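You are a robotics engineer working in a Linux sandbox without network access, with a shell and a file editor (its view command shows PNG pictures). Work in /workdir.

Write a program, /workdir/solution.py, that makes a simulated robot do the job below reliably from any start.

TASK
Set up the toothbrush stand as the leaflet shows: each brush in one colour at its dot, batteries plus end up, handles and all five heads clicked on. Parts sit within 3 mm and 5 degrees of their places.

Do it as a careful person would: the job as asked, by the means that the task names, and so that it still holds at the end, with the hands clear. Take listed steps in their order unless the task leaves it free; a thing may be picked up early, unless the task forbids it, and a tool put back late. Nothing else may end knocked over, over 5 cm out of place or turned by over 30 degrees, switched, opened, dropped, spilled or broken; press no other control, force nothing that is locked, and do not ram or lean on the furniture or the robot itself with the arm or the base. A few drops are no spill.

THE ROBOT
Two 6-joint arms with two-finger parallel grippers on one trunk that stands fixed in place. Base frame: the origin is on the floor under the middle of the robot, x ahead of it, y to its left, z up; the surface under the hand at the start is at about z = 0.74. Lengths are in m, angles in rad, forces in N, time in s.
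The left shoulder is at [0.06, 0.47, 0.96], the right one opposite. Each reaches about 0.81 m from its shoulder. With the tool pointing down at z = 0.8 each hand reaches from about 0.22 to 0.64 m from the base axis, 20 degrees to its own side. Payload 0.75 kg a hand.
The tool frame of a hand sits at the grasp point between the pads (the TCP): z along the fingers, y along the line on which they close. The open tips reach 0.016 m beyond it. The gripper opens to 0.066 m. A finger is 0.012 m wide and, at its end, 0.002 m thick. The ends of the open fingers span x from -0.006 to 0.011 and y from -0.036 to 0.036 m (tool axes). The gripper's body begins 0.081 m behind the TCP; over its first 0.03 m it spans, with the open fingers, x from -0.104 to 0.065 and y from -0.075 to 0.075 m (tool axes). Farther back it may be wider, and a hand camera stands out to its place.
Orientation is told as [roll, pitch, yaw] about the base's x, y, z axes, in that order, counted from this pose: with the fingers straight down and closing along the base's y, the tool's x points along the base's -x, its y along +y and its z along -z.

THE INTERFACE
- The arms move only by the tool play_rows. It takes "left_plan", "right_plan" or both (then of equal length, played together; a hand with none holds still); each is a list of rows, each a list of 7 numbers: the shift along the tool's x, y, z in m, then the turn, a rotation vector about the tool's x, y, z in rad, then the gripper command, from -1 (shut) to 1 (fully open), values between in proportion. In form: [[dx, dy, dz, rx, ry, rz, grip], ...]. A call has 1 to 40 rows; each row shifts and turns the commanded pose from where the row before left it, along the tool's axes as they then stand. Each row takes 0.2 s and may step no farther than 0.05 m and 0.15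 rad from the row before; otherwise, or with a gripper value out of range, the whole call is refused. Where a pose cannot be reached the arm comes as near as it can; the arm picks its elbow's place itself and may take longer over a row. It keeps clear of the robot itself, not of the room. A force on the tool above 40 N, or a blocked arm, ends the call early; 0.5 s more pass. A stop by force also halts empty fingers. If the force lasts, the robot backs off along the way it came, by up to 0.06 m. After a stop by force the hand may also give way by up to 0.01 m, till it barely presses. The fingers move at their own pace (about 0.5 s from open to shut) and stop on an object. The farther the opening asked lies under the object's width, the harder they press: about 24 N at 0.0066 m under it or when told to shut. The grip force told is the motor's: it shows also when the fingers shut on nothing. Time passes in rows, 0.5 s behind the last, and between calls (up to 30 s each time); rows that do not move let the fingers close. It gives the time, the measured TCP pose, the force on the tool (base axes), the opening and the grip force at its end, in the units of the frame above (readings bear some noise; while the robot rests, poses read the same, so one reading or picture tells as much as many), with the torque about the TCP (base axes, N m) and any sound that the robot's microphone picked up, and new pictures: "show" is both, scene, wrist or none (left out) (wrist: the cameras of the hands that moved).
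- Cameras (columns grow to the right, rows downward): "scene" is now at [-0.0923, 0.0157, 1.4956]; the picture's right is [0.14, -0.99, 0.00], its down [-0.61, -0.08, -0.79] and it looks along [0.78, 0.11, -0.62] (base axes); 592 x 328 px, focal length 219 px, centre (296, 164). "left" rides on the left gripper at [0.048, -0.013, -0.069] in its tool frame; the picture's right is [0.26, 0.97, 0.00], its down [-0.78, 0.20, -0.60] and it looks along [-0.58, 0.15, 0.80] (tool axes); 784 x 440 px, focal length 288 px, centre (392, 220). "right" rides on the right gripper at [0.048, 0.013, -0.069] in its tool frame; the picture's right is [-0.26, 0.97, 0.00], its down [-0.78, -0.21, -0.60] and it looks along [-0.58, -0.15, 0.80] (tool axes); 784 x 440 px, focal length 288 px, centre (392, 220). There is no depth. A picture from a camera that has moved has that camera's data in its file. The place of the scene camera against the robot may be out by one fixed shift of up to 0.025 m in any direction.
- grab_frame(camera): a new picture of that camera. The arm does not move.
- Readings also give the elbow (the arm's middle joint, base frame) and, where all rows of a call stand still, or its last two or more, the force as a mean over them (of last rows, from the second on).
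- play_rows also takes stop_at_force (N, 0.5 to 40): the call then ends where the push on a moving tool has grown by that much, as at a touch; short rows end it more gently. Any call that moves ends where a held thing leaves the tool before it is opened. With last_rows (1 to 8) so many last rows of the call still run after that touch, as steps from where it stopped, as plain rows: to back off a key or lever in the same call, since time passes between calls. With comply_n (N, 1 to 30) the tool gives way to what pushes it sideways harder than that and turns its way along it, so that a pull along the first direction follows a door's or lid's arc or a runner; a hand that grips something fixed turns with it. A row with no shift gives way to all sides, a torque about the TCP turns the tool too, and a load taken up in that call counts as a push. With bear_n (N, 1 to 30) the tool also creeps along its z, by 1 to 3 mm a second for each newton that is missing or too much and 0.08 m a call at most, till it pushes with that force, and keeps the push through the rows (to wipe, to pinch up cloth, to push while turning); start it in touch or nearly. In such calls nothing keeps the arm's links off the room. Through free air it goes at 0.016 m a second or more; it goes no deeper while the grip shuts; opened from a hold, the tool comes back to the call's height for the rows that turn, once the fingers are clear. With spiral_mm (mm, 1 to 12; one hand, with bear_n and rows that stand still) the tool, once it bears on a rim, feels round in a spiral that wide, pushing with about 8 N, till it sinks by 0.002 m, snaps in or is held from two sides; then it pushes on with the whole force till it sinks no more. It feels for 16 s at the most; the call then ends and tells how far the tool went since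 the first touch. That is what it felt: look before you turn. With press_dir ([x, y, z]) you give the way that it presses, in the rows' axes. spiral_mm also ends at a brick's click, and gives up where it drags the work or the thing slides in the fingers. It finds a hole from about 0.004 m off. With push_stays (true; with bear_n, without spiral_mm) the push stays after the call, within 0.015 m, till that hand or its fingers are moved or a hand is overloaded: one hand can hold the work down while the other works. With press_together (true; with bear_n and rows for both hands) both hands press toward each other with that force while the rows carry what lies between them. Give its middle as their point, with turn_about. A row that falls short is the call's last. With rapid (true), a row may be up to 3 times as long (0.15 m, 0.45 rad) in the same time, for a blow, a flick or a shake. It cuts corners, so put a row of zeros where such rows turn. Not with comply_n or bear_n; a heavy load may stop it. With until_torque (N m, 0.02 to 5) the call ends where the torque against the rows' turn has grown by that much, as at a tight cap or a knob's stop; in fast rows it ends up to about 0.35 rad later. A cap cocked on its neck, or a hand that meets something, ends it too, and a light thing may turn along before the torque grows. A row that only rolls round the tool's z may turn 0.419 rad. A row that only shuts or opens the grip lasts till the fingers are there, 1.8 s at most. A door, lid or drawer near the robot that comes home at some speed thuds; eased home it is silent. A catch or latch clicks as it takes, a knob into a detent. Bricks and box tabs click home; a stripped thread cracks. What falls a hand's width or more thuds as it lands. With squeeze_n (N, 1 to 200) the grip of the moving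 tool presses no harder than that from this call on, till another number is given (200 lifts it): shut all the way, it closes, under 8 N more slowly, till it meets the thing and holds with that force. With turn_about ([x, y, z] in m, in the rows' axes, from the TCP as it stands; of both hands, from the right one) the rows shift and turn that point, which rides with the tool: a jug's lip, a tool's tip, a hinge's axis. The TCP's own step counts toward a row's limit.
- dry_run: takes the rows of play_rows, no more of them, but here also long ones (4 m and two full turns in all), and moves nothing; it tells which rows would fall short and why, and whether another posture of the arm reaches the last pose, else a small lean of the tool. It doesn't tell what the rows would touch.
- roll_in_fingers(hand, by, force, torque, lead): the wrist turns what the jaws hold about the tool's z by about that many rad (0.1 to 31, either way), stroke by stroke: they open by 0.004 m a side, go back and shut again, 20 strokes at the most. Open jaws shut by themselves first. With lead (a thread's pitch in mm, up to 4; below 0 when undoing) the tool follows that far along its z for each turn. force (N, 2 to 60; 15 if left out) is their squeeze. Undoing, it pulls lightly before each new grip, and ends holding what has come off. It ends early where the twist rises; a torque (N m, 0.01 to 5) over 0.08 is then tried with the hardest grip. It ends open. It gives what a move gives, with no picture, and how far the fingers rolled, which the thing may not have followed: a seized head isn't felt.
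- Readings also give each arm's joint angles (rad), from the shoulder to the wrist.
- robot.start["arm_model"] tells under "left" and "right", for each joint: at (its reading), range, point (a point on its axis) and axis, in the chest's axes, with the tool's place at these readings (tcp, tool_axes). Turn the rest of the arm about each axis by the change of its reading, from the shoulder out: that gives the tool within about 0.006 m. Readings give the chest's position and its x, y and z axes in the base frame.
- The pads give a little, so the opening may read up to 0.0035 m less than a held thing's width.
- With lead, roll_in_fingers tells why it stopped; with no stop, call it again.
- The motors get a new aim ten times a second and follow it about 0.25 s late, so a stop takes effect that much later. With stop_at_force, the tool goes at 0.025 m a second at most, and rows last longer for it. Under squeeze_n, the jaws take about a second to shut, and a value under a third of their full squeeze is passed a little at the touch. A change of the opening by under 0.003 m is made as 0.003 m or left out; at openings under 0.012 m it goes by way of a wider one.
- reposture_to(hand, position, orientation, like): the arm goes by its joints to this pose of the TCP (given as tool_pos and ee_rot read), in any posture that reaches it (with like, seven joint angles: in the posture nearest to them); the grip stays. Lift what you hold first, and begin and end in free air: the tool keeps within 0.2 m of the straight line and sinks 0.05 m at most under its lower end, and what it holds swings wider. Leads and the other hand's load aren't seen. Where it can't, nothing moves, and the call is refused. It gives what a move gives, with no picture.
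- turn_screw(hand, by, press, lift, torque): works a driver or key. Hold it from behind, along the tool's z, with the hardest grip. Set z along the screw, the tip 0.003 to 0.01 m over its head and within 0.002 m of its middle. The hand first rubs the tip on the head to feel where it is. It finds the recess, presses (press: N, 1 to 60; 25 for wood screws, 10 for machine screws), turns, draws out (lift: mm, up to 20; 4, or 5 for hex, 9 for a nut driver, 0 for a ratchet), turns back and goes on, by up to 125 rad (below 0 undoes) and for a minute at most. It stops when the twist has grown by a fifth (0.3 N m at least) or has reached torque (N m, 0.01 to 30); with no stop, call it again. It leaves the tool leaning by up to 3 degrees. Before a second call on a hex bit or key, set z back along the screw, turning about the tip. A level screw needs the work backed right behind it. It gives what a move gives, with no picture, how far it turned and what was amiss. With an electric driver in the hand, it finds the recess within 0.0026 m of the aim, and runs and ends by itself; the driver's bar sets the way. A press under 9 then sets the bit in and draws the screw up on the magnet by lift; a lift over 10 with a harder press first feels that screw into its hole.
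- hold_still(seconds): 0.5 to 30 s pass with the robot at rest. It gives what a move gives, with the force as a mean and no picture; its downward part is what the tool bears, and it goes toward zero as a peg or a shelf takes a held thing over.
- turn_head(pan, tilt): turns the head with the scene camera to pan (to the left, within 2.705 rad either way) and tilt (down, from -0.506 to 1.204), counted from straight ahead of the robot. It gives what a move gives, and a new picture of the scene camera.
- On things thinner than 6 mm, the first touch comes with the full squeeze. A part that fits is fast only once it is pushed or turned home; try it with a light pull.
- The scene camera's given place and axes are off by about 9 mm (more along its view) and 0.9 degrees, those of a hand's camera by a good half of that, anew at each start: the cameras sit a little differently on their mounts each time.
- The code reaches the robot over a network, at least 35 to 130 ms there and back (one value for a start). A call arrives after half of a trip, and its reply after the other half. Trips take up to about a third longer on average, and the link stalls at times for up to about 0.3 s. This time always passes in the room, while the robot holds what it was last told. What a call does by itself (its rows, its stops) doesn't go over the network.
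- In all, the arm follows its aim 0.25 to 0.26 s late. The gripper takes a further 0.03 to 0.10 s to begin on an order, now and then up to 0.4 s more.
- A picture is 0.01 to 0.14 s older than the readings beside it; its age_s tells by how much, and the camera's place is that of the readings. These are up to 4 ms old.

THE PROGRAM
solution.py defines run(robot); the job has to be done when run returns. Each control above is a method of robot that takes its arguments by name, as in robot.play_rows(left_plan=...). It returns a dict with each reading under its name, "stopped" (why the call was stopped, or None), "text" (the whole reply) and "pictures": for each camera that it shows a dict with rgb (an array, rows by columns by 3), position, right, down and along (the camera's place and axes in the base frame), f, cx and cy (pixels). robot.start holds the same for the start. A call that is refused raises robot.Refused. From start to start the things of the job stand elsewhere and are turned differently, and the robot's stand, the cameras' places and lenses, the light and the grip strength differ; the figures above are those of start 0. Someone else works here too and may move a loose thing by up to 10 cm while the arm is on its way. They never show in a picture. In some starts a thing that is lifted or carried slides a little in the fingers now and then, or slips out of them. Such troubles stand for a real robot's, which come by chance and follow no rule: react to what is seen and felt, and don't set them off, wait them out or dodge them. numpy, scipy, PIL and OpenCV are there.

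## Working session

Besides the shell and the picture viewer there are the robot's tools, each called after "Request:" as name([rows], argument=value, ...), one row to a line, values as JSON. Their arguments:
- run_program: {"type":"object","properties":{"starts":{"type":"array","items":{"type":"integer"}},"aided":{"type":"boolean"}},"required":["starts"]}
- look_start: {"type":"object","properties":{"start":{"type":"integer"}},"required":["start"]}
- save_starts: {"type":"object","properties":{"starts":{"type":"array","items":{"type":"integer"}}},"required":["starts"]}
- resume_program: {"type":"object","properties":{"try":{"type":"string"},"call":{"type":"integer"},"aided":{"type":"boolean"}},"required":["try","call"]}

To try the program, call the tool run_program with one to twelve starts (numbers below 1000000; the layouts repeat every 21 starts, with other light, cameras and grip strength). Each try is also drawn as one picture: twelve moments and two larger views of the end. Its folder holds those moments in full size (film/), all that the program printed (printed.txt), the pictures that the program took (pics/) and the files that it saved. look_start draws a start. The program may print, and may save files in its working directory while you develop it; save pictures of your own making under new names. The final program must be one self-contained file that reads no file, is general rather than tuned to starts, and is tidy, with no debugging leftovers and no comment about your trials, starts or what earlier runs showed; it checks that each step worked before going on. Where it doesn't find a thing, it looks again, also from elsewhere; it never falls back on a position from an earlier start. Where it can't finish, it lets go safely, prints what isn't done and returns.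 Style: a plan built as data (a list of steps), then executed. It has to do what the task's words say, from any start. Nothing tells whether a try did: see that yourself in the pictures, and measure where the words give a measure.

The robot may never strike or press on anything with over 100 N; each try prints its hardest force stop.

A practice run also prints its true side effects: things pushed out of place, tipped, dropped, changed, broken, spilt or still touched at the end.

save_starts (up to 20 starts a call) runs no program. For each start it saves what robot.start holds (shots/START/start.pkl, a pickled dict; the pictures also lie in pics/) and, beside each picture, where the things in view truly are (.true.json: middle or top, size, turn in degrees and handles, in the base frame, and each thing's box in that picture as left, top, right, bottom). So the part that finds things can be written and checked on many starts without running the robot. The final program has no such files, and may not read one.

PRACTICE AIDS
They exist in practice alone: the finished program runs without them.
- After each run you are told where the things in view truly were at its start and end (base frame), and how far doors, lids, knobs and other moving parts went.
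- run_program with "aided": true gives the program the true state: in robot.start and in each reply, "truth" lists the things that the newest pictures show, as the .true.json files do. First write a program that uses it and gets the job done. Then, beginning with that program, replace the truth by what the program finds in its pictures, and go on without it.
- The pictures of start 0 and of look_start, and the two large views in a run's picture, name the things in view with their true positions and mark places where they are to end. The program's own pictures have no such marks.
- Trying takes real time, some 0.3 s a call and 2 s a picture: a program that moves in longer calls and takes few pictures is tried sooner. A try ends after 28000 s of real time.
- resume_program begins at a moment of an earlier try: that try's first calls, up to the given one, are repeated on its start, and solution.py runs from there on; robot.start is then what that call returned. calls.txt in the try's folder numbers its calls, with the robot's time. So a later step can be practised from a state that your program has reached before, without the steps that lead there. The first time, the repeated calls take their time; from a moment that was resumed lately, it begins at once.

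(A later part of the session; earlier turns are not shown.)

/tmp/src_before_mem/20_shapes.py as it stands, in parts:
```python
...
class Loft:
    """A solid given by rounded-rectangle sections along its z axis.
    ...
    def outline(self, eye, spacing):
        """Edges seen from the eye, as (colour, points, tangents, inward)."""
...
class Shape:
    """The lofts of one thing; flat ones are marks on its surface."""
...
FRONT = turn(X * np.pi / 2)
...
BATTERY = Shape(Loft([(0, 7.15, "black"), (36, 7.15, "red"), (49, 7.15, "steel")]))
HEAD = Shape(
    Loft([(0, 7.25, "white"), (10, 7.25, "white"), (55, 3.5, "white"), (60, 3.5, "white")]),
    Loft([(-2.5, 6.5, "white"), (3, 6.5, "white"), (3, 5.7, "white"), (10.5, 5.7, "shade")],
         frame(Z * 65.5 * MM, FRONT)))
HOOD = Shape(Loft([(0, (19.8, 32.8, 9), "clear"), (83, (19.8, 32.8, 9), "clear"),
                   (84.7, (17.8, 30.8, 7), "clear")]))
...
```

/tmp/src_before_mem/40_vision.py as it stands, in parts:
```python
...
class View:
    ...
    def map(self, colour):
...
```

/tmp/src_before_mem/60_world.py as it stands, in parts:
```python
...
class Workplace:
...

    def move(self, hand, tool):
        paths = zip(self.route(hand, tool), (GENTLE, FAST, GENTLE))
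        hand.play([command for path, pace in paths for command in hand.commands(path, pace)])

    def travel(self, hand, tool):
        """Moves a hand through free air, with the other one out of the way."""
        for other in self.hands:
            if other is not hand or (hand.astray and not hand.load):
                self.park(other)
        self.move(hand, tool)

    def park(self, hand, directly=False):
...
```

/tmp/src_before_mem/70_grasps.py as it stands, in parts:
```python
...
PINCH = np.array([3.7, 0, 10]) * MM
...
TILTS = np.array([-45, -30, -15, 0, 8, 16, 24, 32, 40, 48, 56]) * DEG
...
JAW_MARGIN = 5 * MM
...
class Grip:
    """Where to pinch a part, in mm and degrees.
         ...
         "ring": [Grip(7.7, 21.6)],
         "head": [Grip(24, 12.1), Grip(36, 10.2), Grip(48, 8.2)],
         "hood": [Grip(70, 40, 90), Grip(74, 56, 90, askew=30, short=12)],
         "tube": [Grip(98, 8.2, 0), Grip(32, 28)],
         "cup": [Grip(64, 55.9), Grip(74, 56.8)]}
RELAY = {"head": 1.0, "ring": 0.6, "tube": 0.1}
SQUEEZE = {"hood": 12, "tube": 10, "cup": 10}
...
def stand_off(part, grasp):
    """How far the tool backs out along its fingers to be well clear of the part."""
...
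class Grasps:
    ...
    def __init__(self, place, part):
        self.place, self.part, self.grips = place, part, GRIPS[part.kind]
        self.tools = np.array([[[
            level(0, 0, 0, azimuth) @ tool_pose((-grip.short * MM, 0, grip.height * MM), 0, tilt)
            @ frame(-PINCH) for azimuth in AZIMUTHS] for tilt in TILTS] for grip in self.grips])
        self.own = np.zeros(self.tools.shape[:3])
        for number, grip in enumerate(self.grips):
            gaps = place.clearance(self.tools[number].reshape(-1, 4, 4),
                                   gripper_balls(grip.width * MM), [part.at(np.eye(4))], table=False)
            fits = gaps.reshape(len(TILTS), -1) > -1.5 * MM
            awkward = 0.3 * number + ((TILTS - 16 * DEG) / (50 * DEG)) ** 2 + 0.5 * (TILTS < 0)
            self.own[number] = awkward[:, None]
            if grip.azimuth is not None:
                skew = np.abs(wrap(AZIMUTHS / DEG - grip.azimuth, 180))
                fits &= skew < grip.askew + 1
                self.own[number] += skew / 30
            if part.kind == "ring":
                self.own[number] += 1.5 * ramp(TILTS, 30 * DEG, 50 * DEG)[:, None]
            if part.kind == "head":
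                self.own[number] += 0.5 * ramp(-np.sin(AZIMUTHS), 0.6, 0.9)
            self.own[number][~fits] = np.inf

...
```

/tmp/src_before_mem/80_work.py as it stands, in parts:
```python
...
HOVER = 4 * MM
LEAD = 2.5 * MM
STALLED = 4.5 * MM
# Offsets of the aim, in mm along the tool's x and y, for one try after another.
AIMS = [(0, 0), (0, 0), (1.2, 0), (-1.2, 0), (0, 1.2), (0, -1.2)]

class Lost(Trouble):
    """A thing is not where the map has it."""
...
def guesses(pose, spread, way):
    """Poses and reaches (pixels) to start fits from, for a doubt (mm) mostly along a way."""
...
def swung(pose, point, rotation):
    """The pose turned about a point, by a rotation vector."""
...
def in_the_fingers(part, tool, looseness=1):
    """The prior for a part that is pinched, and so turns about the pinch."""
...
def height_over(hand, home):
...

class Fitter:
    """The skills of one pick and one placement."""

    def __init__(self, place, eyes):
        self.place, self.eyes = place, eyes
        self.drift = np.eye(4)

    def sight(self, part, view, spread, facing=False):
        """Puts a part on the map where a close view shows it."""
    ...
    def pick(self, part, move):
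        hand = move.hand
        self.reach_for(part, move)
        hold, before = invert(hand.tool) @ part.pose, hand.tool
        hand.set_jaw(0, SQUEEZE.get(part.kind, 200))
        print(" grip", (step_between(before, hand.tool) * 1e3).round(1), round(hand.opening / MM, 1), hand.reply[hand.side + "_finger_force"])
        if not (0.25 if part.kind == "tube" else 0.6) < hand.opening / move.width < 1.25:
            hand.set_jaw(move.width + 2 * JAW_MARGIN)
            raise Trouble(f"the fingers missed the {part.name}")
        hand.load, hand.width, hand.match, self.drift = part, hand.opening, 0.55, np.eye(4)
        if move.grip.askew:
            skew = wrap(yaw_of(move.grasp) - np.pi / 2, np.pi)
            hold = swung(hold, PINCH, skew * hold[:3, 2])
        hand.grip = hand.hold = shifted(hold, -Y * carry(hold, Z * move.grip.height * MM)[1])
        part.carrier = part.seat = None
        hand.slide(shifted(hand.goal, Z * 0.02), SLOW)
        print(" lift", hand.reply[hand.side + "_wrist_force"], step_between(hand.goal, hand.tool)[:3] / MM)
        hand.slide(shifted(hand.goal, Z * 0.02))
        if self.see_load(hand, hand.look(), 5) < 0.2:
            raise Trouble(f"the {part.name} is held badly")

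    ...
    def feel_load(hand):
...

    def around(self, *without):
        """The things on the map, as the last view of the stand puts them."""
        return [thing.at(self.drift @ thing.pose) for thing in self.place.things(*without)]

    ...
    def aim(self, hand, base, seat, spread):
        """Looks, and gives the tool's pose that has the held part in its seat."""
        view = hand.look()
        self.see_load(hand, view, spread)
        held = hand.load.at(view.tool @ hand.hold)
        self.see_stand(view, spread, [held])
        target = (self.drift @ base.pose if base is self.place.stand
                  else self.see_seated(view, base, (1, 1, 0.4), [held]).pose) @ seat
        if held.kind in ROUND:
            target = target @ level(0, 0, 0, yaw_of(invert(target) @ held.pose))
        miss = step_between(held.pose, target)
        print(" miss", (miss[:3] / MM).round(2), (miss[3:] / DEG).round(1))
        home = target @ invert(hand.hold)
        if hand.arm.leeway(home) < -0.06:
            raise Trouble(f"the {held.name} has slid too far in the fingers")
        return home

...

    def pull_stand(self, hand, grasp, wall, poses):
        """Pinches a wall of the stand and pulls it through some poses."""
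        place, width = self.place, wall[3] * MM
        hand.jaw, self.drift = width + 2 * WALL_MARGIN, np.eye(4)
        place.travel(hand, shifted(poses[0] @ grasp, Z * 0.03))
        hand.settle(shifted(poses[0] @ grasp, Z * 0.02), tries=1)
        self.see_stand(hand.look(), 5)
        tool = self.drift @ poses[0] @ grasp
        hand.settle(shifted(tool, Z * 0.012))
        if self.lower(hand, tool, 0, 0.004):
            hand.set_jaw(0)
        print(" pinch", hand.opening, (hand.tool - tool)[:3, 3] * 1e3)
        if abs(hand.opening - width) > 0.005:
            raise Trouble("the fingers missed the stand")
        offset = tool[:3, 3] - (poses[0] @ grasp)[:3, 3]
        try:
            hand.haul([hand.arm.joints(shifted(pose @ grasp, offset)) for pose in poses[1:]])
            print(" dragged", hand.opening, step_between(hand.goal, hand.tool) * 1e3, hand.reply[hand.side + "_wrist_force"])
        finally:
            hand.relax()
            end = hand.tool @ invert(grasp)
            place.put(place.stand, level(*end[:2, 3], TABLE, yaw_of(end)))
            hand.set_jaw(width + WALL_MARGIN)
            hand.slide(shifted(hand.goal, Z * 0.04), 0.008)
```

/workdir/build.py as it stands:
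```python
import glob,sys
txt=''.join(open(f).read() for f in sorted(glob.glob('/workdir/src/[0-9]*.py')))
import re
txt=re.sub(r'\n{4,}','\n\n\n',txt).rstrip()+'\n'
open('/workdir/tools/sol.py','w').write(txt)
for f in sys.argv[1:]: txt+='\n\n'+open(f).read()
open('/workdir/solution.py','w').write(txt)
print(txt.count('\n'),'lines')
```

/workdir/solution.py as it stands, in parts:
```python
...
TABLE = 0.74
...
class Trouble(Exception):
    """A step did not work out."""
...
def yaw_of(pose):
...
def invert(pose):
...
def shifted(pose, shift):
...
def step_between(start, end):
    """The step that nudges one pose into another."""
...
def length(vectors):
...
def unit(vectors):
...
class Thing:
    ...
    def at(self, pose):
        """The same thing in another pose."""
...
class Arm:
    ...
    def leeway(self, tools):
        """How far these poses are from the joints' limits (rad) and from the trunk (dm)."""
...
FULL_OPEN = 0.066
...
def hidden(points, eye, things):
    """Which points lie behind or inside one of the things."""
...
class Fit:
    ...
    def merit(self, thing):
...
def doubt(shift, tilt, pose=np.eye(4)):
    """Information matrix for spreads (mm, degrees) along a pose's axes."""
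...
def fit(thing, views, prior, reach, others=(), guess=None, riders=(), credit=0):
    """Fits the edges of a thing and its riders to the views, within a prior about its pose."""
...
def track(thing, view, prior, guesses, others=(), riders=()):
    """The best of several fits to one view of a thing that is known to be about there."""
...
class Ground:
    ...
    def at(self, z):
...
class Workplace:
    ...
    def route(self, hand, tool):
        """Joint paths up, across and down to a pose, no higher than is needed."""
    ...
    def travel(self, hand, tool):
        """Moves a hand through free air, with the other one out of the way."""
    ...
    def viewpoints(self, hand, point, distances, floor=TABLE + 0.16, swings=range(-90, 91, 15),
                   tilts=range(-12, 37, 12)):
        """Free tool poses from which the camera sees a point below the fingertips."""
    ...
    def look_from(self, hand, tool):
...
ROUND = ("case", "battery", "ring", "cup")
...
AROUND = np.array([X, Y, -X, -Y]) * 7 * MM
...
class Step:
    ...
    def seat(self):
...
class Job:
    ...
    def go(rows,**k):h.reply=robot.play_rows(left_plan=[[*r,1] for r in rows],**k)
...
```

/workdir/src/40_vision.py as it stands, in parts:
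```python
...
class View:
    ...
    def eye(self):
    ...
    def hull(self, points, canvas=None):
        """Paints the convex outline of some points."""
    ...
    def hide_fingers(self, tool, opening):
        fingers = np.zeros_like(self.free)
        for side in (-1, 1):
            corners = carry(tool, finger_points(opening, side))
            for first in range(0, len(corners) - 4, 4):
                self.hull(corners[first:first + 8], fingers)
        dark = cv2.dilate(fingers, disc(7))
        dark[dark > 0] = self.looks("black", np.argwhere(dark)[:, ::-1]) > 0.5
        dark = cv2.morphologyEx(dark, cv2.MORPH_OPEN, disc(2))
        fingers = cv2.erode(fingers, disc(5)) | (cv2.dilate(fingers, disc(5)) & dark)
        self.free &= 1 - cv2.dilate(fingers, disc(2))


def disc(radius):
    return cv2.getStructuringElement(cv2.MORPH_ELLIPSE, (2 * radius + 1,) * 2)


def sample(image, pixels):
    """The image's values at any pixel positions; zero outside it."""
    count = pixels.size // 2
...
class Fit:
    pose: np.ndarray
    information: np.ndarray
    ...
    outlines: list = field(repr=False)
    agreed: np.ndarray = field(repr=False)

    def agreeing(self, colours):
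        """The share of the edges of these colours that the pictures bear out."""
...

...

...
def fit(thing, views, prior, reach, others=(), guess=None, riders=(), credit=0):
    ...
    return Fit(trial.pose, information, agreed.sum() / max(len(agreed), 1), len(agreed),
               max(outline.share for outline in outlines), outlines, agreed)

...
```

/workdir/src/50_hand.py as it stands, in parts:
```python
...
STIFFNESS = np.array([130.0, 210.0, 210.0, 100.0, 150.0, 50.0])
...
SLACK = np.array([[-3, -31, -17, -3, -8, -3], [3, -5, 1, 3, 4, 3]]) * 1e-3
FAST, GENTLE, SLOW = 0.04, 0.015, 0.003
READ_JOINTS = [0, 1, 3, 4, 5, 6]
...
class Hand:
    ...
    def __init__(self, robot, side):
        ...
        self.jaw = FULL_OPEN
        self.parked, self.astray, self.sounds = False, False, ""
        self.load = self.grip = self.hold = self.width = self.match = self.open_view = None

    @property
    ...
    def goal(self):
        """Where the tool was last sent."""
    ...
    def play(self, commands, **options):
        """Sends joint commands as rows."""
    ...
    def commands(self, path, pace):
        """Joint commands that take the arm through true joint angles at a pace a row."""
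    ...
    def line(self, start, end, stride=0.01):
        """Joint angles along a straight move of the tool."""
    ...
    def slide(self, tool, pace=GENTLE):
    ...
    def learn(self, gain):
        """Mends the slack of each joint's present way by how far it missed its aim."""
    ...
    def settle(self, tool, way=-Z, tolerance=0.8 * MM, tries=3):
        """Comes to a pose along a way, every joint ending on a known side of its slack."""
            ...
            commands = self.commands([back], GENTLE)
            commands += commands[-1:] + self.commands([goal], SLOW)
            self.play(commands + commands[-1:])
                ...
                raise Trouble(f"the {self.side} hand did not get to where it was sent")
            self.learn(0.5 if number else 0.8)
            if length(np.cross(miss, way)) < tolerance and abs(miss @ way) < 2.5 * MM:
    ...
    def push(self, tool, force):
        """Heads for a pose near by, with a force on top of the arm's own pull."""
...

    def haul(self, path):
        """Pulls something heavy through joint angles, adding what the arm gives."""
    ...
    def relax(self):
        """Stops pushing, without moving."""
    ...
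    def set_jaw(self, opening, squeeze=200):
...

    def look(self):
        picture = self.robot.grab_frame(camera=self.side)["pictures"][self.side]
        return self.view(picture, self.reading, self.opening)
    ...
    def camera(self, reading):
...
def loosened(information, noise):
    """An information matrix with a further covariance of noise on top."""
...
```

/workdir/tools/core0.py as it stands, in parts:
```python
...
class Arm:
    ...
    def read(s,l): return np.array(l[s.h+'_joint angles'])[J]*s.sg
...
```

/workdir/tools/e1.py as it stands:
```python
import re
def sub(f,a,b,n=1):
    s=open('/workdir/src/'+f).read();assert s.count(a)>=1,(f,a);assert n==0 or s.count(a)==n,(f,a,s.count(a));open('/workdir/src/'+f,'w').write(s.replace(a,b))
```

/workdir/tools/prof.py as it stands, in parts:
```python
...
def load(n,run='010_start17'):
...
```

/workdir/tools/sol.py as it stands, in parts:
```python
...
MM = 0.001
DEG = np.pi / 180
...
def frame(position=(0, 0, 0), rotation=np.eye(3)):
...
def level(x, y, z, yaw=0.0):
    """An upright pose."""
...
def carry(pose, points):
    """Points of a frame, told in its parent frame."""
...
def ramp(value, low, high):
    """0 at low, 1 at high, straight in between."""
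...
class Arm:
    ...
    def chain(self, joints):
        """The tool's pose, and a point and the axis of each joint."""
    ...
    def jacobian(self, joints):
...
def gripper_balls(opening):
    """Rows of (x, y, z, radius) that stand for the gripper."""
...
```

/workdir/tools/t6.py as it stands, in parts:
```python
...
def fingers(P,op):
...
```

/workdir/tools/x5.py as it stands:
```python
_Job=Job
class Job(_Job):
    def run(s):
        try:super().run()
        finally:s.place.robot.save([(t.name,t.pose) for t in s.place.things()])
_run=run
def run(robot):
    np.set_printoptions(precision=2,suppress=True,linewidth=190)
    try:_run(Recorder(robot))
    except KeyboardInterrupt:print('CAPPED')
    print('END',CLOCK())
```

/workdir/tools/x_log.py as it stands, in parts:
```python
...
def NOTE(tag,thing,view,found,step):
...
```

```bash
cd /workdir; cat > /tmp/p.py <<'E'
exec(open('/tmp/e1.py').read())
f='20_shapes.py'
sub(f,'''HEAD = Shape(
    Loft([(0, 7.25, "white"), (10, 7.25, "white"), (55, 3.5, "white"), (60, 3.5, "white")]),
    Loft([(-2.5, 6.5, "white"), (3, 6.5, "white"), (3, 5.7, "white"), (10.5, 5.7, "shade")],
         frame(Z * 65.5 * MM, FRONT)))
''','''BRUSH = frame(Z * 65.8 * MM, FRONT)
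STEM = Loft([(0, 7.35, "white"), (12, 7.3, "white"), (25, 6.2, "white"), (42, 4.1, "white"),
             (60, 3.45, "white")])
HEAD = Shape(STEM, Loft([(-3, 4.2, "white"), (-0.95, 6.35, "white"), (3.1, 6.35, "white"),
                         (3.1, 5.7, "white"), (10.4, 5.7, "shade")], BRUSH))
TUFTED_HEAD = Shape(
    STEM, Loft([(-3, 4.2, "white"), (-0.95, 6.35, "white"), (3.1, 6.35, "shade")], BRUSH),
    *[Loft([(3.1, 1, "shade"), (10.4, 1, "shade")],
           BRUSH @ level(0, 0, 0, angle * DEG) @ frame(X * radius * MM))
      for radius, pitch in ((4.8, 30), (2.3, 72)) for angle in range(0, 360, pitch)])
''')
f='40_vision.py'
sub(f,'''        self.free &= 1 - cv2.dilate(fingers, disc(2))
''','''        self.free &= 1 - cv2.dilate(fingers, disc(2))

    def hide_gripper(self, tool, opening):
        """Leaves out the other hand's fingers and body."""
        self.hide_fingers(tool, opening)
        body = np.array([ball[:3] + ball[3] * way for ball in gripper_balls(opening) if ball[3]
                         for way in (X, Y, Z, -X, -Y, -Z)])
        self.free &= 1 - self.hull(carry(tool, body))
''')
sub(f,'''    agreed: np.ndarray = field(repr=False)
''','''    agreed: np.ndarray = field(repr=False)
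    sharpness: float
''')
sub(f,'''               max(outline.share for outline in outlines), outlines, agreed)''','''               max(outline.share for outline in outlines), outlines, agreed,
               weight @ np.exp(-errors ** 2) / max(len(agreed), 1))''')
f='50_hand.py'
sub(f,'FAST, GENTLE, SLOW = 0.04, 0.015, 0.003','FAST, GENTLE, SLOW, CREEP = 0.04, 0.015, 0.003, 0.001')
sub(f,'''        self.parked, self.astray, self.sounds = False, False, ""
''','''        self.parked, self.astray, self.sounds = False, False, ""
        self.drift = np.eye(4)
''')
sub(f,'''            commands += commands[-1:] + self.commands([goal], SLOW)''','''            commands += commands[-1:] + self.commands([goal], CREEP)''')
sub(f,"self.learn(0.5 if number else 0.8)","self.learn(0.8 / (1 + 0.7 * number))")
sub(f,'''    def haul(self, path):''','''    def give(self):
        """How far the tool yields to each newton from below."""
        return (self.arm.jacobian(self.joints)[2] ** 2 / STIFFNESS).sum()

    def haul(self, path):''')
sub(f,'''    def look(self):
''','''    def limbs(self, joints):
        """Balls in the base frame for the gripper and the forearm."""
        tool, pivots, _ = self.arm.chain(joints)
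        balls = gripper_balls(self.opening)
        return np.vstack([np.c_[carry(tool, balls[:, :3]), balls[:, 3]],
                          np.c_[np.linspace(pivots[2], pivots[3], 8), np.full(8, 0.04)]])

    def look(self):
''')
f='60_world.py'
sub(f,'''    def move(self, hand, tool):''','''    def partner(self, hand):
        return self.hands[1 - self.hands.index(hand)]

    def elbow_room(self, hand, path):
        """The least gap to the other arm along a joint path."""
        theirs = self.partner(hand).limbs(self.partner(hand).joints)
        return min((cdist(ours[:, :3], theirs[:, :3]) - ours[:, 3:] - theirs[:, 3]).min()
                   for ours in map(hand.limbs, path))

    def move(self, hand, tool):''')
sub(f,'''        for other in self.hands:
            if other is not hand or (hand.astray and not hand.load):
                self.park(other)
        self.move(hand, tool)''','''        self.park(self.partner(hand))
        if hand.astray and not hand.load:
            self.park(hand)
        self.move(hand, tool)''')
f='70_grasps.py'
sub(f,'RELAY = {"head": 1.0, "ring": 0.6, "tube": 0.1}','RELAY = {"head": 3.0, "ring": 1.0, "tube": 0.1}')
sub(f,'''            if part.kind == "ring":
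                self.own[number] += 1.5 * ramp(TILTS, 30 * DEG, 50 * DEG)[:, None]''','''            if part.kind in ("ring", "head", "cup"):
                self.own[number] += 1.5 * ramp(TILTS, 30 * DEG, 50 * DEG)[:, None]''')
sub(f,'"head": [Grip(24, 12.1), Grip(36, 10.2), Grip(48, 8.2)]','"head": [Grip(22, 12.9), Grip(36, 9.7), Grip(48, 7.8)]')
E
python /tmp/p.py; grep -n "opening\|grip \[" runs/021_start3[025]/printed.txt | grep -c . ; for s in 30 32 35; do grep -E "^STEP| grip " runs/021_start$s/printed.txt | awk '/STEP/{k=$2" "$(NF-4) $(NF-3)} /grip/{print k, $(NF-1), $NF}'; done | sort | awk '{printf "%s %s:%s/%s; ",$1,$2,$3,$4}' | fold -w 220; awk '/STEP tube/,/STEP cup/' runs/021_start30/printed.txt | grep -v "stand stand\|board" | cut -c1-250 | tail -32
```

```text
73
battery 14)]call:12.4/32.7; battery 14)]call:12.6/32.9; battery 14)]call:12.6/33.1; battery 14)]call:12.8/32.8; battery 14)]call:12.8/33.1; battery 14)]call:12.8/33.3; battery 14)]call:13.0/28.0; battery 14)]call:13.0/28
.0; battery 14)]call:13.0/28.1; case 26)]call:24.3/32.9; case 26)]call:24.3/33.1; case 26)]call:24.3/33.2; case 26)]call:24.5/27.7; case 26)]call:24.5/28.0; case 26)]call:24.5/32.8; case 26)]call:24.5/33.3; case 26)]call
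:24.8/28.3; case 26)]call:24.8/33.4; cup 56)]call:55.4/8.4; cup 56)]call:55.4/9.4; cup 57)]call:56.9/9.5; handle 24)]call:23.5/32.6; handle 24)]call:23.6/32.8; handle 24)]call:23.6/33.0; handle 24)]call:23.8/27.6; handle
 24)]call:23.8/28.1; handle 24)]call:23.8/28.2; handle 24)]call:23.8/32.8; handle 24)]call:23.8/33.0; handle 24)]call:23.8/33.0; head 12)]call:11.6/33.0; head 12)]call:11.9/27.8; head 12)]call:11.9/28.3; head 12)]call:12
.8/32.9; head 12)]call:12.9/33.3; head 12)]call:13.0/27.6; head 12)]call:13.0/28.0; head 12)]call:13.1/32.9; head 12)]call:13.4/32.8; head 12)]call:13.4/32.8; head 12)]call:13.4/33.2; head 12)]call:13.7/27.5; head 12)]ca
ll:13.7/28.0; head 12)]call:13.7/32.6; head 12)]call:13.7/33.3; head 12)]call:13.7/33.7; hood 40)]call:39.2/9.8; hood 40)]call:39.4/10.0; hood 40)]call:39.4/9.5; ring 22)]call:20.1/32.7; ring 22)]call:20.1/33.3; ring 22)
]call:20.2/27.5; ring 22)]call:20.2/28.0; ring 22)]call:20.2/28.1; ring 22)]call:20.2/28.5; ring 22)]call:20.2/33.1; ring 22)]call:20.2/33.6; ring 22)]call:20.3/33.0; ring 22)]call:20.3/33.1; ring 22)]call:20.4/33.4; tub
e 8)]call:10.2/9.7; tube 8)]call:10.5/7.9; tube 8)]call:11.1/12.3; tube 8)]call:11.2/13.0; tube 8)]call:11.5/8.2; tube 8)]call:12.1/9.4; tube 8)]call:12.1/9.7; tube 8)]call:12.1/9.9; tube 8)]call:12.4/9.5; tube 8)]call:1
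2.8/8.2; tube 8)]call:8.3/8.8; tube 8)]call:9.0/15.1; tube 8)]call:9.9/14.9; STEP tube tube tube [('left', 0.1, 8, 8)] call 1348 t2558 cpu428
  [1351]pre tube m0.46/0.47 n136 [-1.5  0.2 -1.1] [-0.1  0.6 -0.8]
  [1355]pre tube m0.43/0.42 n200 [-0.1  0.5  0.6] [ 0.4 -0.3  1.7]
 at [-1.1   0.66 -0.83]
 grip [-0.4 -0.6 -1.1  0.9  0.9 -2.5] 12.1 9.9
TROUBLE Trouble('the fingers missed the tube') 1358
  [1364]pre tube m0.86/0.86 n139 [ 1.1 -0.1  1.1] [ 0.  -0.2  2. ]
 inks [np.float32(0.121905446), 0.045]
STEP tube tube tube [('left', 0.1, 8, 8)] call 1365 t2596 cpu430
  [1368]pre tube m0.45/0.44 n156 [-0.4  0.9 -0.7] [ 0.4 -0.2 -1. ]
  [1372]pre tube m0.46/0.45 n199 [0.2 0.5 0.9] [ 0.3 -0.   0.2]
 at [-0.41  0.46 -0.79]
 grip [-0.4 -0.  -2.   2.1  3.6 -4.5] 12.1 9.7
TROUBLE Trouble('the fingers missed the tube') 1375
  [1381]pre tube m0.87/0.88 n136 [ 1.1 -0.8 -0.5] [-0.2 -0.3 -1.6]
 inks [np.float32(0.12303566), 0.045]
STEP tube tube tube [('left', 0.1, 8, 8)] call 1382 t2633 cpu431
  [1384]pre tube m0.48/0.46 n145 [-0.8  1.3 -0.2] [-0.   0.3  3.6]
  [1388]pre tube m0.51/0.50 n198 [-0.1 -0.6  0.2] [ 0.3 -0.1 -1.4]
 at [-1.26  0.56 -0.23]
 grip [-1.5  0.3 -3.1  5.1  9.4 -1.1] 12.8 8.2
TROUBLE Trouble('the fingers missed the tube') 1391
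  [1397]pre tube m0.88/0.88 n134 [ 1.2 -0.6 -0.3] [-0.4 -0.4 -1.2]
 inks [np.float32(0.12270383), 0.045]
STEP tube tube tube [('left', 0.1, 8, 8)] call 1398 t2668 cpu432
  [1400]pre tube m0.50/0.50 n146 [-0.7  1.5  1.6] [0.2 0.1 4.4]
  [1404]pre tube m0.44/0.41 n198 [-0.1  0.6  0.6] [0.2 0.1 0.3]
 at [ 0.13 -0.94 -0.08]
 grip [-0.6 -0.3 -1.5  0.2  0.7 -0.5] 11.5 8.2
TROUBLE Trouble('the fingers missed the tube') 1407
MARK 19 1407
STEP cup cup cup [('right', 2.7, 56, 56)] call 1407 t2687 cpu433
```

```bash
cd /workdir; python build.py tools/x_log.py tools/x5.py; cd tools; cat t12.py; python t12.py 021_start30 1351 1355 1364 1372 -z
```

```text
2525 lines
from dbg import *
import sys
r,N=noted(sys.argv[1],[int(a) for a in sys.argv[2:] if a!='-z']);box=(152,40,632,400) if '-z' not in sys.argv else (272,110,512,350)
sheet([label(draw(N[j][0],refit(*N[j]),box=box,size=(530,530)),str(j)) for j in [int(a) for a in sys.argv[2:] if a!='-z']])
```

View /workdir/view/a.png

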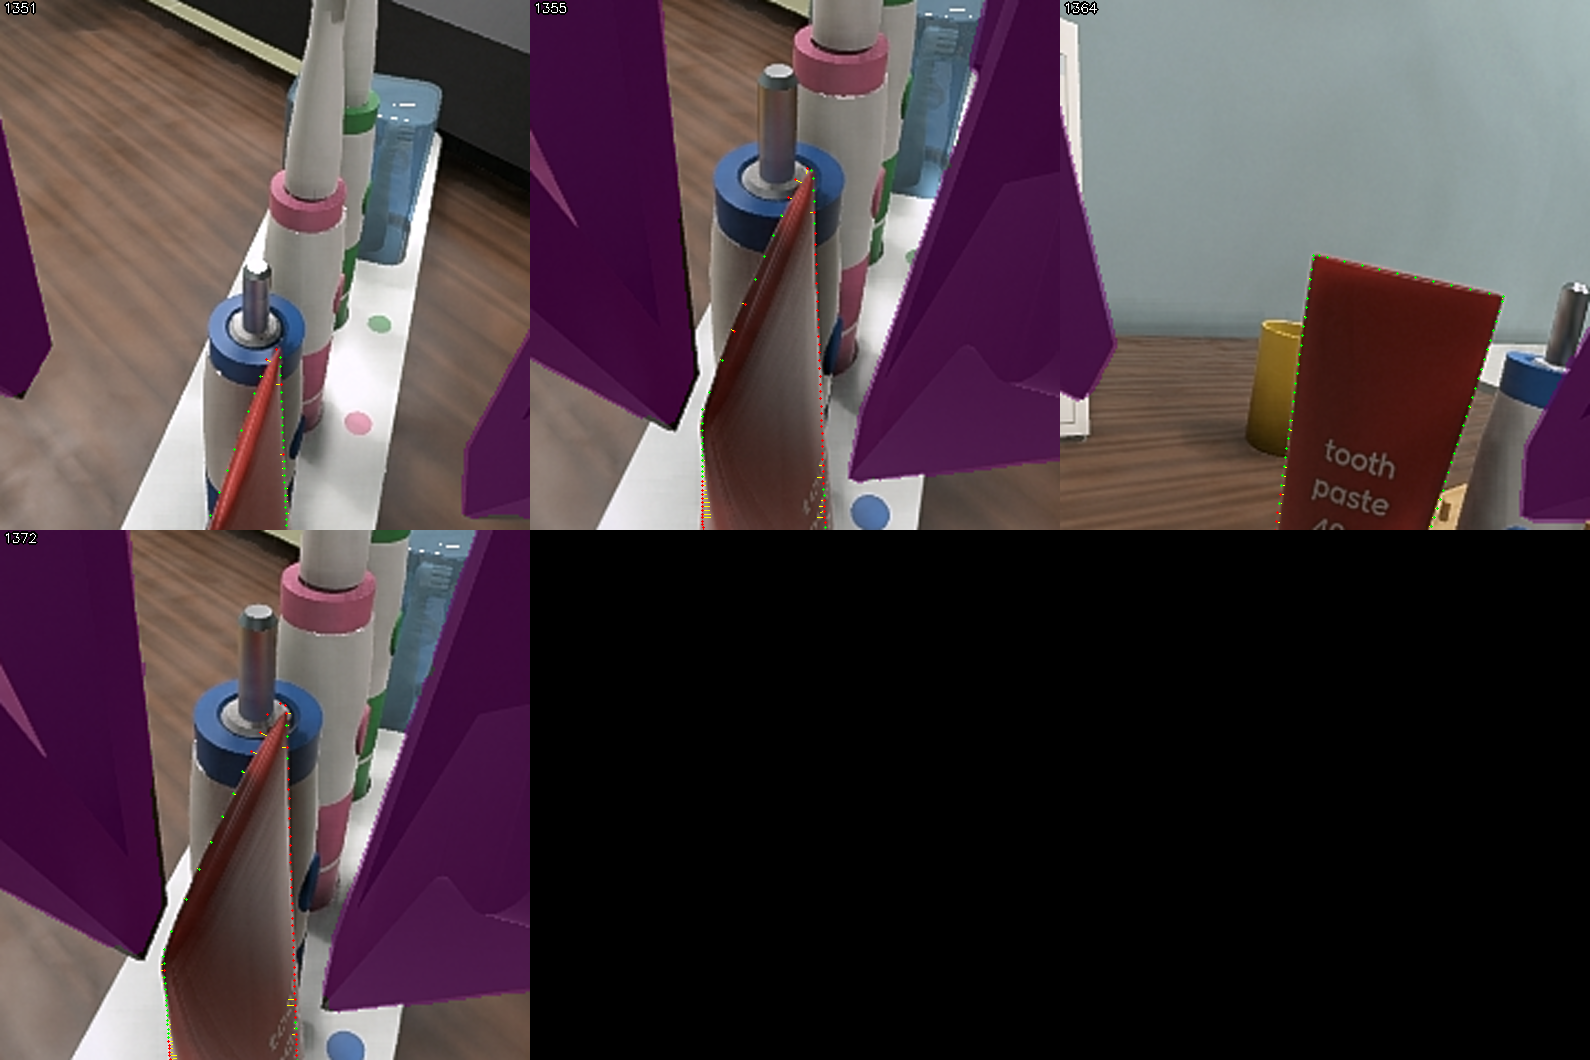

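```bash
cd /workdir; cat > /tmp/p.py <<'E'
exec(open('/tmp/e1.py').read())
f='80_work.py'
s=open('/workdir/src/'+f).read()
a=s.index('    def around(self, *without):');b=s.index('    def pull_stand(')
new='''    def around(self, hand, *without):
        """The things on the map, as a hand's last view of the stand puts them."""
        return [thing.at(hand.drift @ thing.pose) for thing in self.place.things(*without)]

    def see_load(self, hand, view, spread):
        """Fits the held part, which tells how it lies in the fingers."""
        self.feel_load(hand)
        part, pose = hand.load.at(view.tool @ hand.grip), view.tool @ hand.hold
        others, pinch = self.around(hand), carry(view.tool, PINCH)
        found = track(part, view, in_the_fingers(part, view.tool), guesses(pose, spread, Z), others)
        NOTE("held", part, view, found, step_between(hand.hold, invert(view.tool) @ found.pose))
        for angles in ((0, 12, 24), (36, 48, 60, 75, 90)):
            if found.match > 0.8 * hand.match:
                break
            axes = [view.tool[:3, 1], *[pose[:3, 2]] * (part.kind in ("hood", "head"))]
            slips = [swung(pose, pinch, axis * sign * angle * DEG)
                     for axis in axes for angle in angles for sign in (-1, 1) if angle]
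            slips += [shifted(pose, pose[:3, 2] * shift * MM)
                      for shift in (-14, -7, 0, 7) if 0 in angles]
            slipped = max((fit(part.at(slip), [view], in_the_fingers(part.at(slip), view.tool, 2.5),
                               10, others) for slip in slips), key=lambda one: one.agreed.sum())
            NOTE("slip", part, view, slipped, step_between(hand.hold, invert(view.tool) @ slipped.pose))
            if (slipped.match > max(found.match + 0.12, 0.7 * hand.match)
                    and slipped.count > 0.6 * found.count):
                found, hand.grip = slipped, invert(view.tool) @ slipped.pose
        if found.match > 0.25:
            hand.hold = invert(view.tool) @ found.pose
            hand.match = (hand.match + found.match) / 2
        return found

    @staticmethod
    def see_tufts(hand, view, swing, gain):
        """Tells from the tufts of a held head how it is turned, within a swing (degrees)."""
        head = replace(hand.load, shape=TUFTED_HEAD, pose=view.tool @ hand.hold)
        trials = [head.at(head.pose @ level(0, 0, 0, yaw * DEG))
                  for yaw in range(-swing, swing + 1, 4)]
        found = max((fit(trial, [view], doubt(1, (1.5, 1.5, 10), trial.pose), 3, credit=0.3)
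                     for trial in trials), key=lambda one: one.sharpness)
        print(" tufts", round(yaw_of(invert(head.pose) @ found.pose) / DEG, 1), round(found.sharpness, 2), found.count)
        twist = level(0, 0, 0, gain * yaw_of(invert(head.pose) @ found.pose))
        hand.grip, hand.hold = hand.grip @ twist, hand.hold @ twist

    def see_stand(self, view, spread, more=()):
        """Notes by how much a view shows the stand off the map."""
        stand, hand = self.place.stand, view.hand
        found = track(stand, view, doubt(2, 0.15), guesses(hand.drift @ stand.pose, spread, Z),
                      [*self.around(hand, stand), *more])
        NOTE("stand", stand, view, found, step_between(stand.pose, found.pose))
        if found.match < 0.4 and found.count > 40:
            raise Lost(stand, stand.middle)
        hand.drift = found.pose @ invert(stand.pose)

    def see_seated(self, view, part, spread, more=()):
        """Fits a part on the stand, in a view for which the stand's drift is known."""
        trial = part.at(view.hand.drift @ part.pose)
        found = track(trial, view, doubt(spread, (0.7, 0.7, 0.1)),
                      guesses(trial.pose, max(spread), Z), [*self.around(view.hand, part), *more])
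        NOTE("base", part, view, found, step_between(trial.pose, found.pose))
        return found

    def see_seat(self, view, spread, held):
        """The pose that the held part is to get, as a view shows it."""
        self.see_stand(view, spread, [held])
        if self.base is self.place.stand:
            return view.hand.drift @ self.base.pose @ self.seat
        return self.see_seated(view, self.base, (1, 1, 0.4), [held]).pose @ self.seat

    def post_spotter(self, hand, point):
        """Sends the free hand to where its camera sees a point from another side."""
        place, other = self.place, self.place.partner(hand)
        tools = place.viewpoints(other, point, (0.17, 0.2, 0.24, 0.29), TABLE + 0.06,
                                 tilts=range(24, 61, 12))
        rays = (tools @ other.mount)[:, :3, 3] - point
        crossing = length(np.cross(unit(rays), unit((hand.tool @ hand.mount)[:3, 3] - point)))
        costs = 3 * length(rays) - crossing + 0.5 * ramp(unit(rays)[:, 2], 0.6, 0.85)
        things = place.things(self.base, place.stand)
        for number in np.argsort(costs)[:60]:
            if (crossing[number] > 0.5 and not hidden(point + AROUND, point + rays[number], things).any()
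                    and place.elbow_room(other, np.vstack(place.route(other, tools[number]))) > 0.055):
                other.jaw, other.drift, self.spotter = FULL_OPEN, np.eye(4), other
                place.move(other, tools[number])
                other.play([other.command] * 2)
                print(" spotter", rays[number] * 1e3, round(crossing[number], 2))
                return

    def cross_check(self, hand, view, found, target, spread):
        """Mends the held part's place along the camera's line of sight, by the other camera."""
        side, held = self.spotter.look(), hand.load.at(view.tool @ hand.hold)
        across = self.spotter.drift @ invert(hand.drift)
        side.hide_gripper(across @ view.tool, view.opening)
        across = self.see_seat(side, spread, held.at(across @ held.pose)) @ invert(target)
        sight = unit(view.eye - held.pose[:3, 3])
        noise = np.linalg.inv(doubt(0.3, 0.7)) + np.outer(*[np.r_[2 * MM * sight, 0, 0, 0]] * 2)
        prior = loosened(found.information + in_the_fingers(held, view.tool), noise)
        held = held.at(across @ held.pose)
        seen = track(held, side, prior, guesses(held.pose, 2.5, sight), self.around(self.spotter))
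        NOTE("side", held, side, seen, step_between(held.pose, seen.pose))
        if seen.match > 0.4 and seen.count > 8:
            hand.grip = hand.hold = invert(across @ view.tool) @ seen.pose

    def aim(self, hand, spread):
        """Looks, and gives the tool's pose that has the held part in its seat."""
        view = hand.look()
        found = self.see_load(hand, view, spread)
        if hand.load.kind == "head":
            self.see_tufts(hand, view, 4, 0.4)
        target = self.see_seat(view, spread, hand.load.at(view.tool @ hand.hold))
        if self.spotter:
            self.cross_check(hand, view, found, target, max(spread, 3))
        held = hand.load.at(view.tool @ hand.hold)
        if held.kind in ROUND:
            target = target @ level(0, 0, 0, yaw_of(invert(target) @ held.pose))
        miss = step_between(held.pose, target)
        print(" miss", (miss[:3] / MM).round(2), (miss[3:] / DEG).round(1))
        home = target @ invert(hand.hold)
        if hand.arm.leeway(home) < -0.06:
            raise Trouble(f"the {held.name} has slid too far in the fingers")
        return home

    @staticmethod
    def lower(hand, home, height, stride):
        """Goes down a tool pose's upright line to a height, or till it stalls."""
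        while hand.goal[2, 3] > home[2, 3] + height + 0.1 * MM:
            next_height = max(height, hand.goal[2, 3] - home[2, 3] - stride)
            hand.slide(shifted(home, Z * next_height), CREEP)
            behind = hand.tool[2, 3] - hand.goal[2, 3]
            print(f"   {next_height / MM:.0f}:{(hand.tool[2, 3] - home[2, 3]) / MM:.1f}({hand.reply[hand.side + '_wrist_force'][2]:.0f})", ((hand.tool - home)[:2, 3] / MM).round(1), end="")
            if behind > STALLED:
                return False
            if behind < 0.5 * STALLED and stride > 0.004:
                hand.learn(0.5)
        return True

    def line_up(self, hand, home, height, offset):
        """Holds the part at a height over its seat, till a look shows it in line."""
        for number in range(4):
            hand.settle(shifted(home, Z * height + offset), tolerance=0.6 * MM, tries=4)
            home = self.aim(hand, 2)
            miss = misplacement(hand, shifted(home, offset))
            if length(miss[:2]) < (0.7 + 0.2 * number) * MM and length(miss[3:]) < 1.5 * DEG:
                break
        return home

    @staticmethod
    def press(hand, home, floor, force, strongest):
        """Feeds the part down its line, harder whenever it sticks.

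        Ends at a click, at the floor or past the strongest force; true in the first two cases.
        """
        while "snap" not in hand.sounds and (height := height_over(hand, home)) > floor:
            if force > strongest or length((hand.tool - home)[:2, 3]) > 8 * MM:
                return False
            try:
                hand.push(shifted(home, Z * (height - LEAD)), -Z * force)
            except Stopped as stop:
                print(stop)
                return "snap" in hand.sounds
            print(f"   {force}N:{height_over(hand, home) / MM:.1f}({hand.reply[hand.side + '_wrist_force'][2]:.0f})", ((hand.tool - home)[:2, 3] / MM).round(1), round(yaw_of(hand.tool @ invert(home)) / DEG, 1), hand.sounds, end="")
            force += (2 if force < 8 else 4) * (height - height_over(hand, home) < MM)
        return True

    def enter(self, hand, home, step, offset):
        """Takes the lined-up part gently into the mouth of its fit.

        Gives the tool's home as last seen, and whether the part went in.
        """
        depth, entry = step.depth * MM, step.entry * MM
        if depth > entry:
            if not self.lower(hand, shifted(home, offset), entry + HOVER,
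                              max(0.005, (depth - entry) / 4)):
                return home, False
            home = self.aim(hand, 1.5)
        hand.sounds, inside = "", entry - max(4 * MM, entry / 6)
        self.lower(hand, shifted(home, offset), inside - MM, 0.004)
        print()
        home = self.aim(hand, 1.5)
        miss = misplacement(hand, home)
        print(" ENTRY", step.kind, (miss[:2] / MM).round(1), round((height_over(hand, home) - entry) / MM, 1))
        if height_over(hand, home) > inside + 1.5 * MM and length(miss[:2]) > 1.5 * MM:
            return home, False
        if height_over(hand, home) > inside:
            if not self.press(hand, home, inside, 0, 8 if step.clicks else 4):
                return home, False
        return home, length(miss[:2]) < 4 * MM

    def drive_home(self, hand, home, step):
        """Pushes the part all the way into its seat; gives its home and whether it got there."""
        for strongest in (8, 12, 20):
            if step.clicks:
                self.press(hand, home, -5 * MM, 2, 32)
            elif self.press(hand, home, 2 * MM, 0, strongest):
                self.press(hand, home, -4 * MM, 4, 4)
            print()
            hand.relax()
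            home = self.aim(hand, 2)
            miss = misplacement(hand, home)
            if length(miss[:2]) > 3 * MM or length(miss[3:5]) > 6 * DEG:
                break
            if "snap" in hand.sounds if step.clicks else miss[2] > -2 * MM:
                return home, True
            print("NOT HOME")
            if -miss[2] > max(0.7 * step.entry * MM, 8 * MM):
                break
        return home, "snap" in hand.sounds and step.clicks

    def square_up(self, hand, home):
        """Turns a seated part about its axis till it faces the front."""
        for _ in range(3):
            yaw = misplacement(hand, home)[5]
            if hand.load.kind in ROUND or abs(yaw) < 1.3 * DEG:
                return
            hand.slide(swung(hand.tool, (hand.tool @ hand.hold)[:3, 3], Z * yaw), CREEP)
            home = self.aim(hand, 1.5)

    def insert(self, hand, base, step, goal):
        """Steers the held part into its seat, trying again where it jams.

        False if it is in, but would not click.
        """
        self.base, self.seat, self.spotter = base, invert(base.pose) @ goal, None
        home, hand.drift, hover = goal @ invert(hand.hold), np.eye(4), step.depth * MM + HOVER
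        self.place.travel(hand, shifted(home, Z * (hover + 0.02)))
        hand.settle(shifted(home, Z * (hover + 0.008)), tolerance=3 * MM, tries=2)
        home = self.aim(hand, 5)
        for number, (x, y) in enumerate(AIMS):
            if number == (step.kind not in SPOTTED):
                self.post_spotter(hand, carry(goal, Z * step.entry * MM))
                home = self.aim(hand, 5)
            offset = home[:3, :2] @ [x, y] * [MM, MM, 0]
            home, done = self.enter(hand, self.line_up(hand, home, hover, offset), step, offset)
            if done:
                home, done = self.drive_home(hand, home, step)
                if done or (step.clicks and length(misplacement(hand, home)[:3]) < 4 * MM):
                    self.square_up(hand, home)
                    return done
            print("AGAIN")
            hand.relax()
            hand.slide(shifted(hand.goal, Z * max(hover - height_over(hand, home), HOVER)), SLOW)
            home = self.aim(hand, 2)
        raise Trouble(f"the {hand.load.name} did not go in")

    def set_down(self, hand, goal):
        """Lowers the held part till the table bears it, and lets go."""
        self.place.travel(hand, shifted(goal @ invert(hand.hold), Z * 0.025))
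        self.see_load(hand, hand.look(), 4)
        home, part = goal @ invert(hand.hold), hand.load
        hand.settle(shifted(home, Z * 0.008), tolerance=2 * MM)
        self.lower(hand, home, -0.015, 0.002)
        print()
        hand.relax()
        self.release(hand)
        if part.upright:
            part.pose = level(*part.pose[:3, 3], yaw_of(part.pose))

    @staticmethod
    def release(hand):
        part, back = hand.load, frame(-Z * stand_off(hand.load, invert(hand.hold)))
        part.pose, hand.load = hand.tool @ hand.hold, None
        hand.set_jaw(hand.width + 2 * JAW_MARGIN)
        hand.slide(hand.goal @ back, 0.008)

    def sits(self, part, view):
        """Tells whether a view shows a part in its seat."""
        self.see_stand(view, 2)
        found = self.see_seated(view, part, (2, 2, 2))
        miss = part.at(found.pose).middle - carry(view.hand.drift, part.middle)
        print(" sits", part.name, round(found.match, 2), round(found.merit(part), 2), miss / MM)
        return found.merit(part) > 0.35 and length(miss) < 3 * MM

    def check(self, hand, part):
        """Makes sure that a part stayed in its seat when the fingers left it."""
        if not self.sits(part, hand.look()):
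            print("DOUBT")
            tools = self.place.viewpoints(hand, part.middle, (0.18, 0.22))
            if not any(self.sits(part, self.place.look_from(hand, tool))
                       for tool in tools[::len(tools) // 3 + 1]):
                raise Lost(part, part.middle)

'''
open('/workdir/src/'+f,'w').write(s[:a]+new+s[b:])
sub(f,'''        self.drift = np.eye(4)

    def sight''','''        self.base = self.seat = self.spotter = None

    def sight''')
sub(f,'hand.load, hand.width, hand.match, self.drift =','hand.load, hand.width, hand.match, hand.drift =')
sub(f,'hand.jaw, self.drift = width','hand.jaw, hand.drift = width')
sub(f,'tool = self.drift @ poses[0] @ grasp','tool = hand.drift @ poses[0] @ grasp')
sub(f,'''        if self.see_load(hand, hand.look(), 5) < 0.2:
            raise Trouble(f"the {part.name} is held badly")''','''        view = hand.look()
        if self.see_load(hand, view, 5).match < 0.2:
            raise Trouble(f"the {part.name} is held badly")
        if part.kind == "head":
            self.see_tufts(hand, view, 16, 0.8)''')
sub(f,'''        if not (0.25 if part.kind == "tube" else 0.6) < hand.opening / move.width < 1.25:''','''        if not 0.5 * move.width < hand.opening < move.width + 5 * MM:''')
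sub(f,'''class Fitter:''','''def misplacement(hand, home):
    """The step that takes the held part to where a tool pose would have it."""
    return step_between(hand.tool @ hand.hold, home @ hand.hold)


class Fitter:''')
sub(f,'''AIMS = [(0, 0), (0, 0), (1.2, 0), (-1.2, 0), (0, 1.2), (0, -1.2)]''','''AIMS = [(0, 0)] * 4 + [(1, 0), (-1, 0), (0, 1), (0, -1)]
# The parts that the other hand's camera watches going in, even at the first try.
SPOTTED = ("ring", "head", "tube", "cup")''')
sub('70_grasps.py','Grip(98, 8.2, 0)','Grip(98, 10, 0)')
sub('50_hand.py','''    def give(self):
        """How far the tool yields to each newton from below."""
        return (self.arm.jacobian(self.joints)[2] ** 2 / STIFFNESS).sum()

''','')
E
python /tmp/p.py; cat > tools/x7.py <<'E'
FULL=list(PLAN)
_fin=finished
def finished(stand):
    global PLAN
    keep,PLAN=PLAN,FULL
    try:return _fin(stand)
    finally:PLAN=keep
PLAN=[s for s in FULL if s.socket not in('pink','green') and s.kind not in('battery',)]
E
python build.py tools/x_log.py tools/x5.py tools/x7.py; python -m pyflakes solution.py 2>&1 | head; cat tools/t18.py
```

```text
2615 lines
python3.13: No module named pyflakes
from dbg import *
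import sys
for s in map(int,sys.argv[1:]):
    w=world(s);t0=time.time();job=Job(Stub(s));job.place=job.eyes.place=w
    job.eyes.table_top=np.array([[.2,-.7],[.9,-.7],[.9,.8],[.2,.8]],np.float32)
    for p in w.parts:
        if p.pose is None:
            b=w.peg_board if p.kind=='ring' else None
            if b:p.pose=b.pose@RING_POSTS[COLOURS[::-1].index(p.colour)]
    w.leaflet.pose=level(.78,w.stand.pose[1,3]*.5,TABLE,-np.pi/2)
    d=Slider(w).plan();out=[f"{s} yaw {yaw_of(w.stand.pose)/DEG:.0f} drag{len(d.strokes)} to {d.end/[1,1,DEG]} swept {[t.name for t in d.swept]} {time.time()-t0:.0f}s"]
    def carry_out(part,move):part.pose=move.goal;out.append('aside '+part.name+' '+describe(move))
    job.carry_out=carry_out
    try:
        for p in d.swept:carry_out(p,job.way_aside(p,[w.stand.at(q) for _,P in d.strokes for q in P]))
    except Trouble as t:out.append(str(t))
    w.stand.pose=levels(d.end);line=[]
    for st,fin in zip(PLAN,finished(w.stand)):
        P=[p for p in w.parts if p.kind==st.kind and not p.seated and (p.colour not in COLOURS or p.colour==st.socket) and p.pose is not None]
        if not P:line.append(st.kind+':unknown');continue
        try:
            while True:
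                part,m=job.choose(P,fin.pose)
                if part in P:break
                carry_out(part,m[0])
        except Trouble as t:line.append(st.kind+' FAIL '+str(t));part=P[0];m=[]
        if len(m)>1 or (m and m[0].cost>2.5):line.append(f"{st.kind}/{st.socket}:"+'+'.join(describe(x) for x in m))
        part.pose,part.carrier=fin.pose,w.stand
    print(*out,'\n    ',*line,f'{time.time()-t0:.0f}s',flush=True)
```

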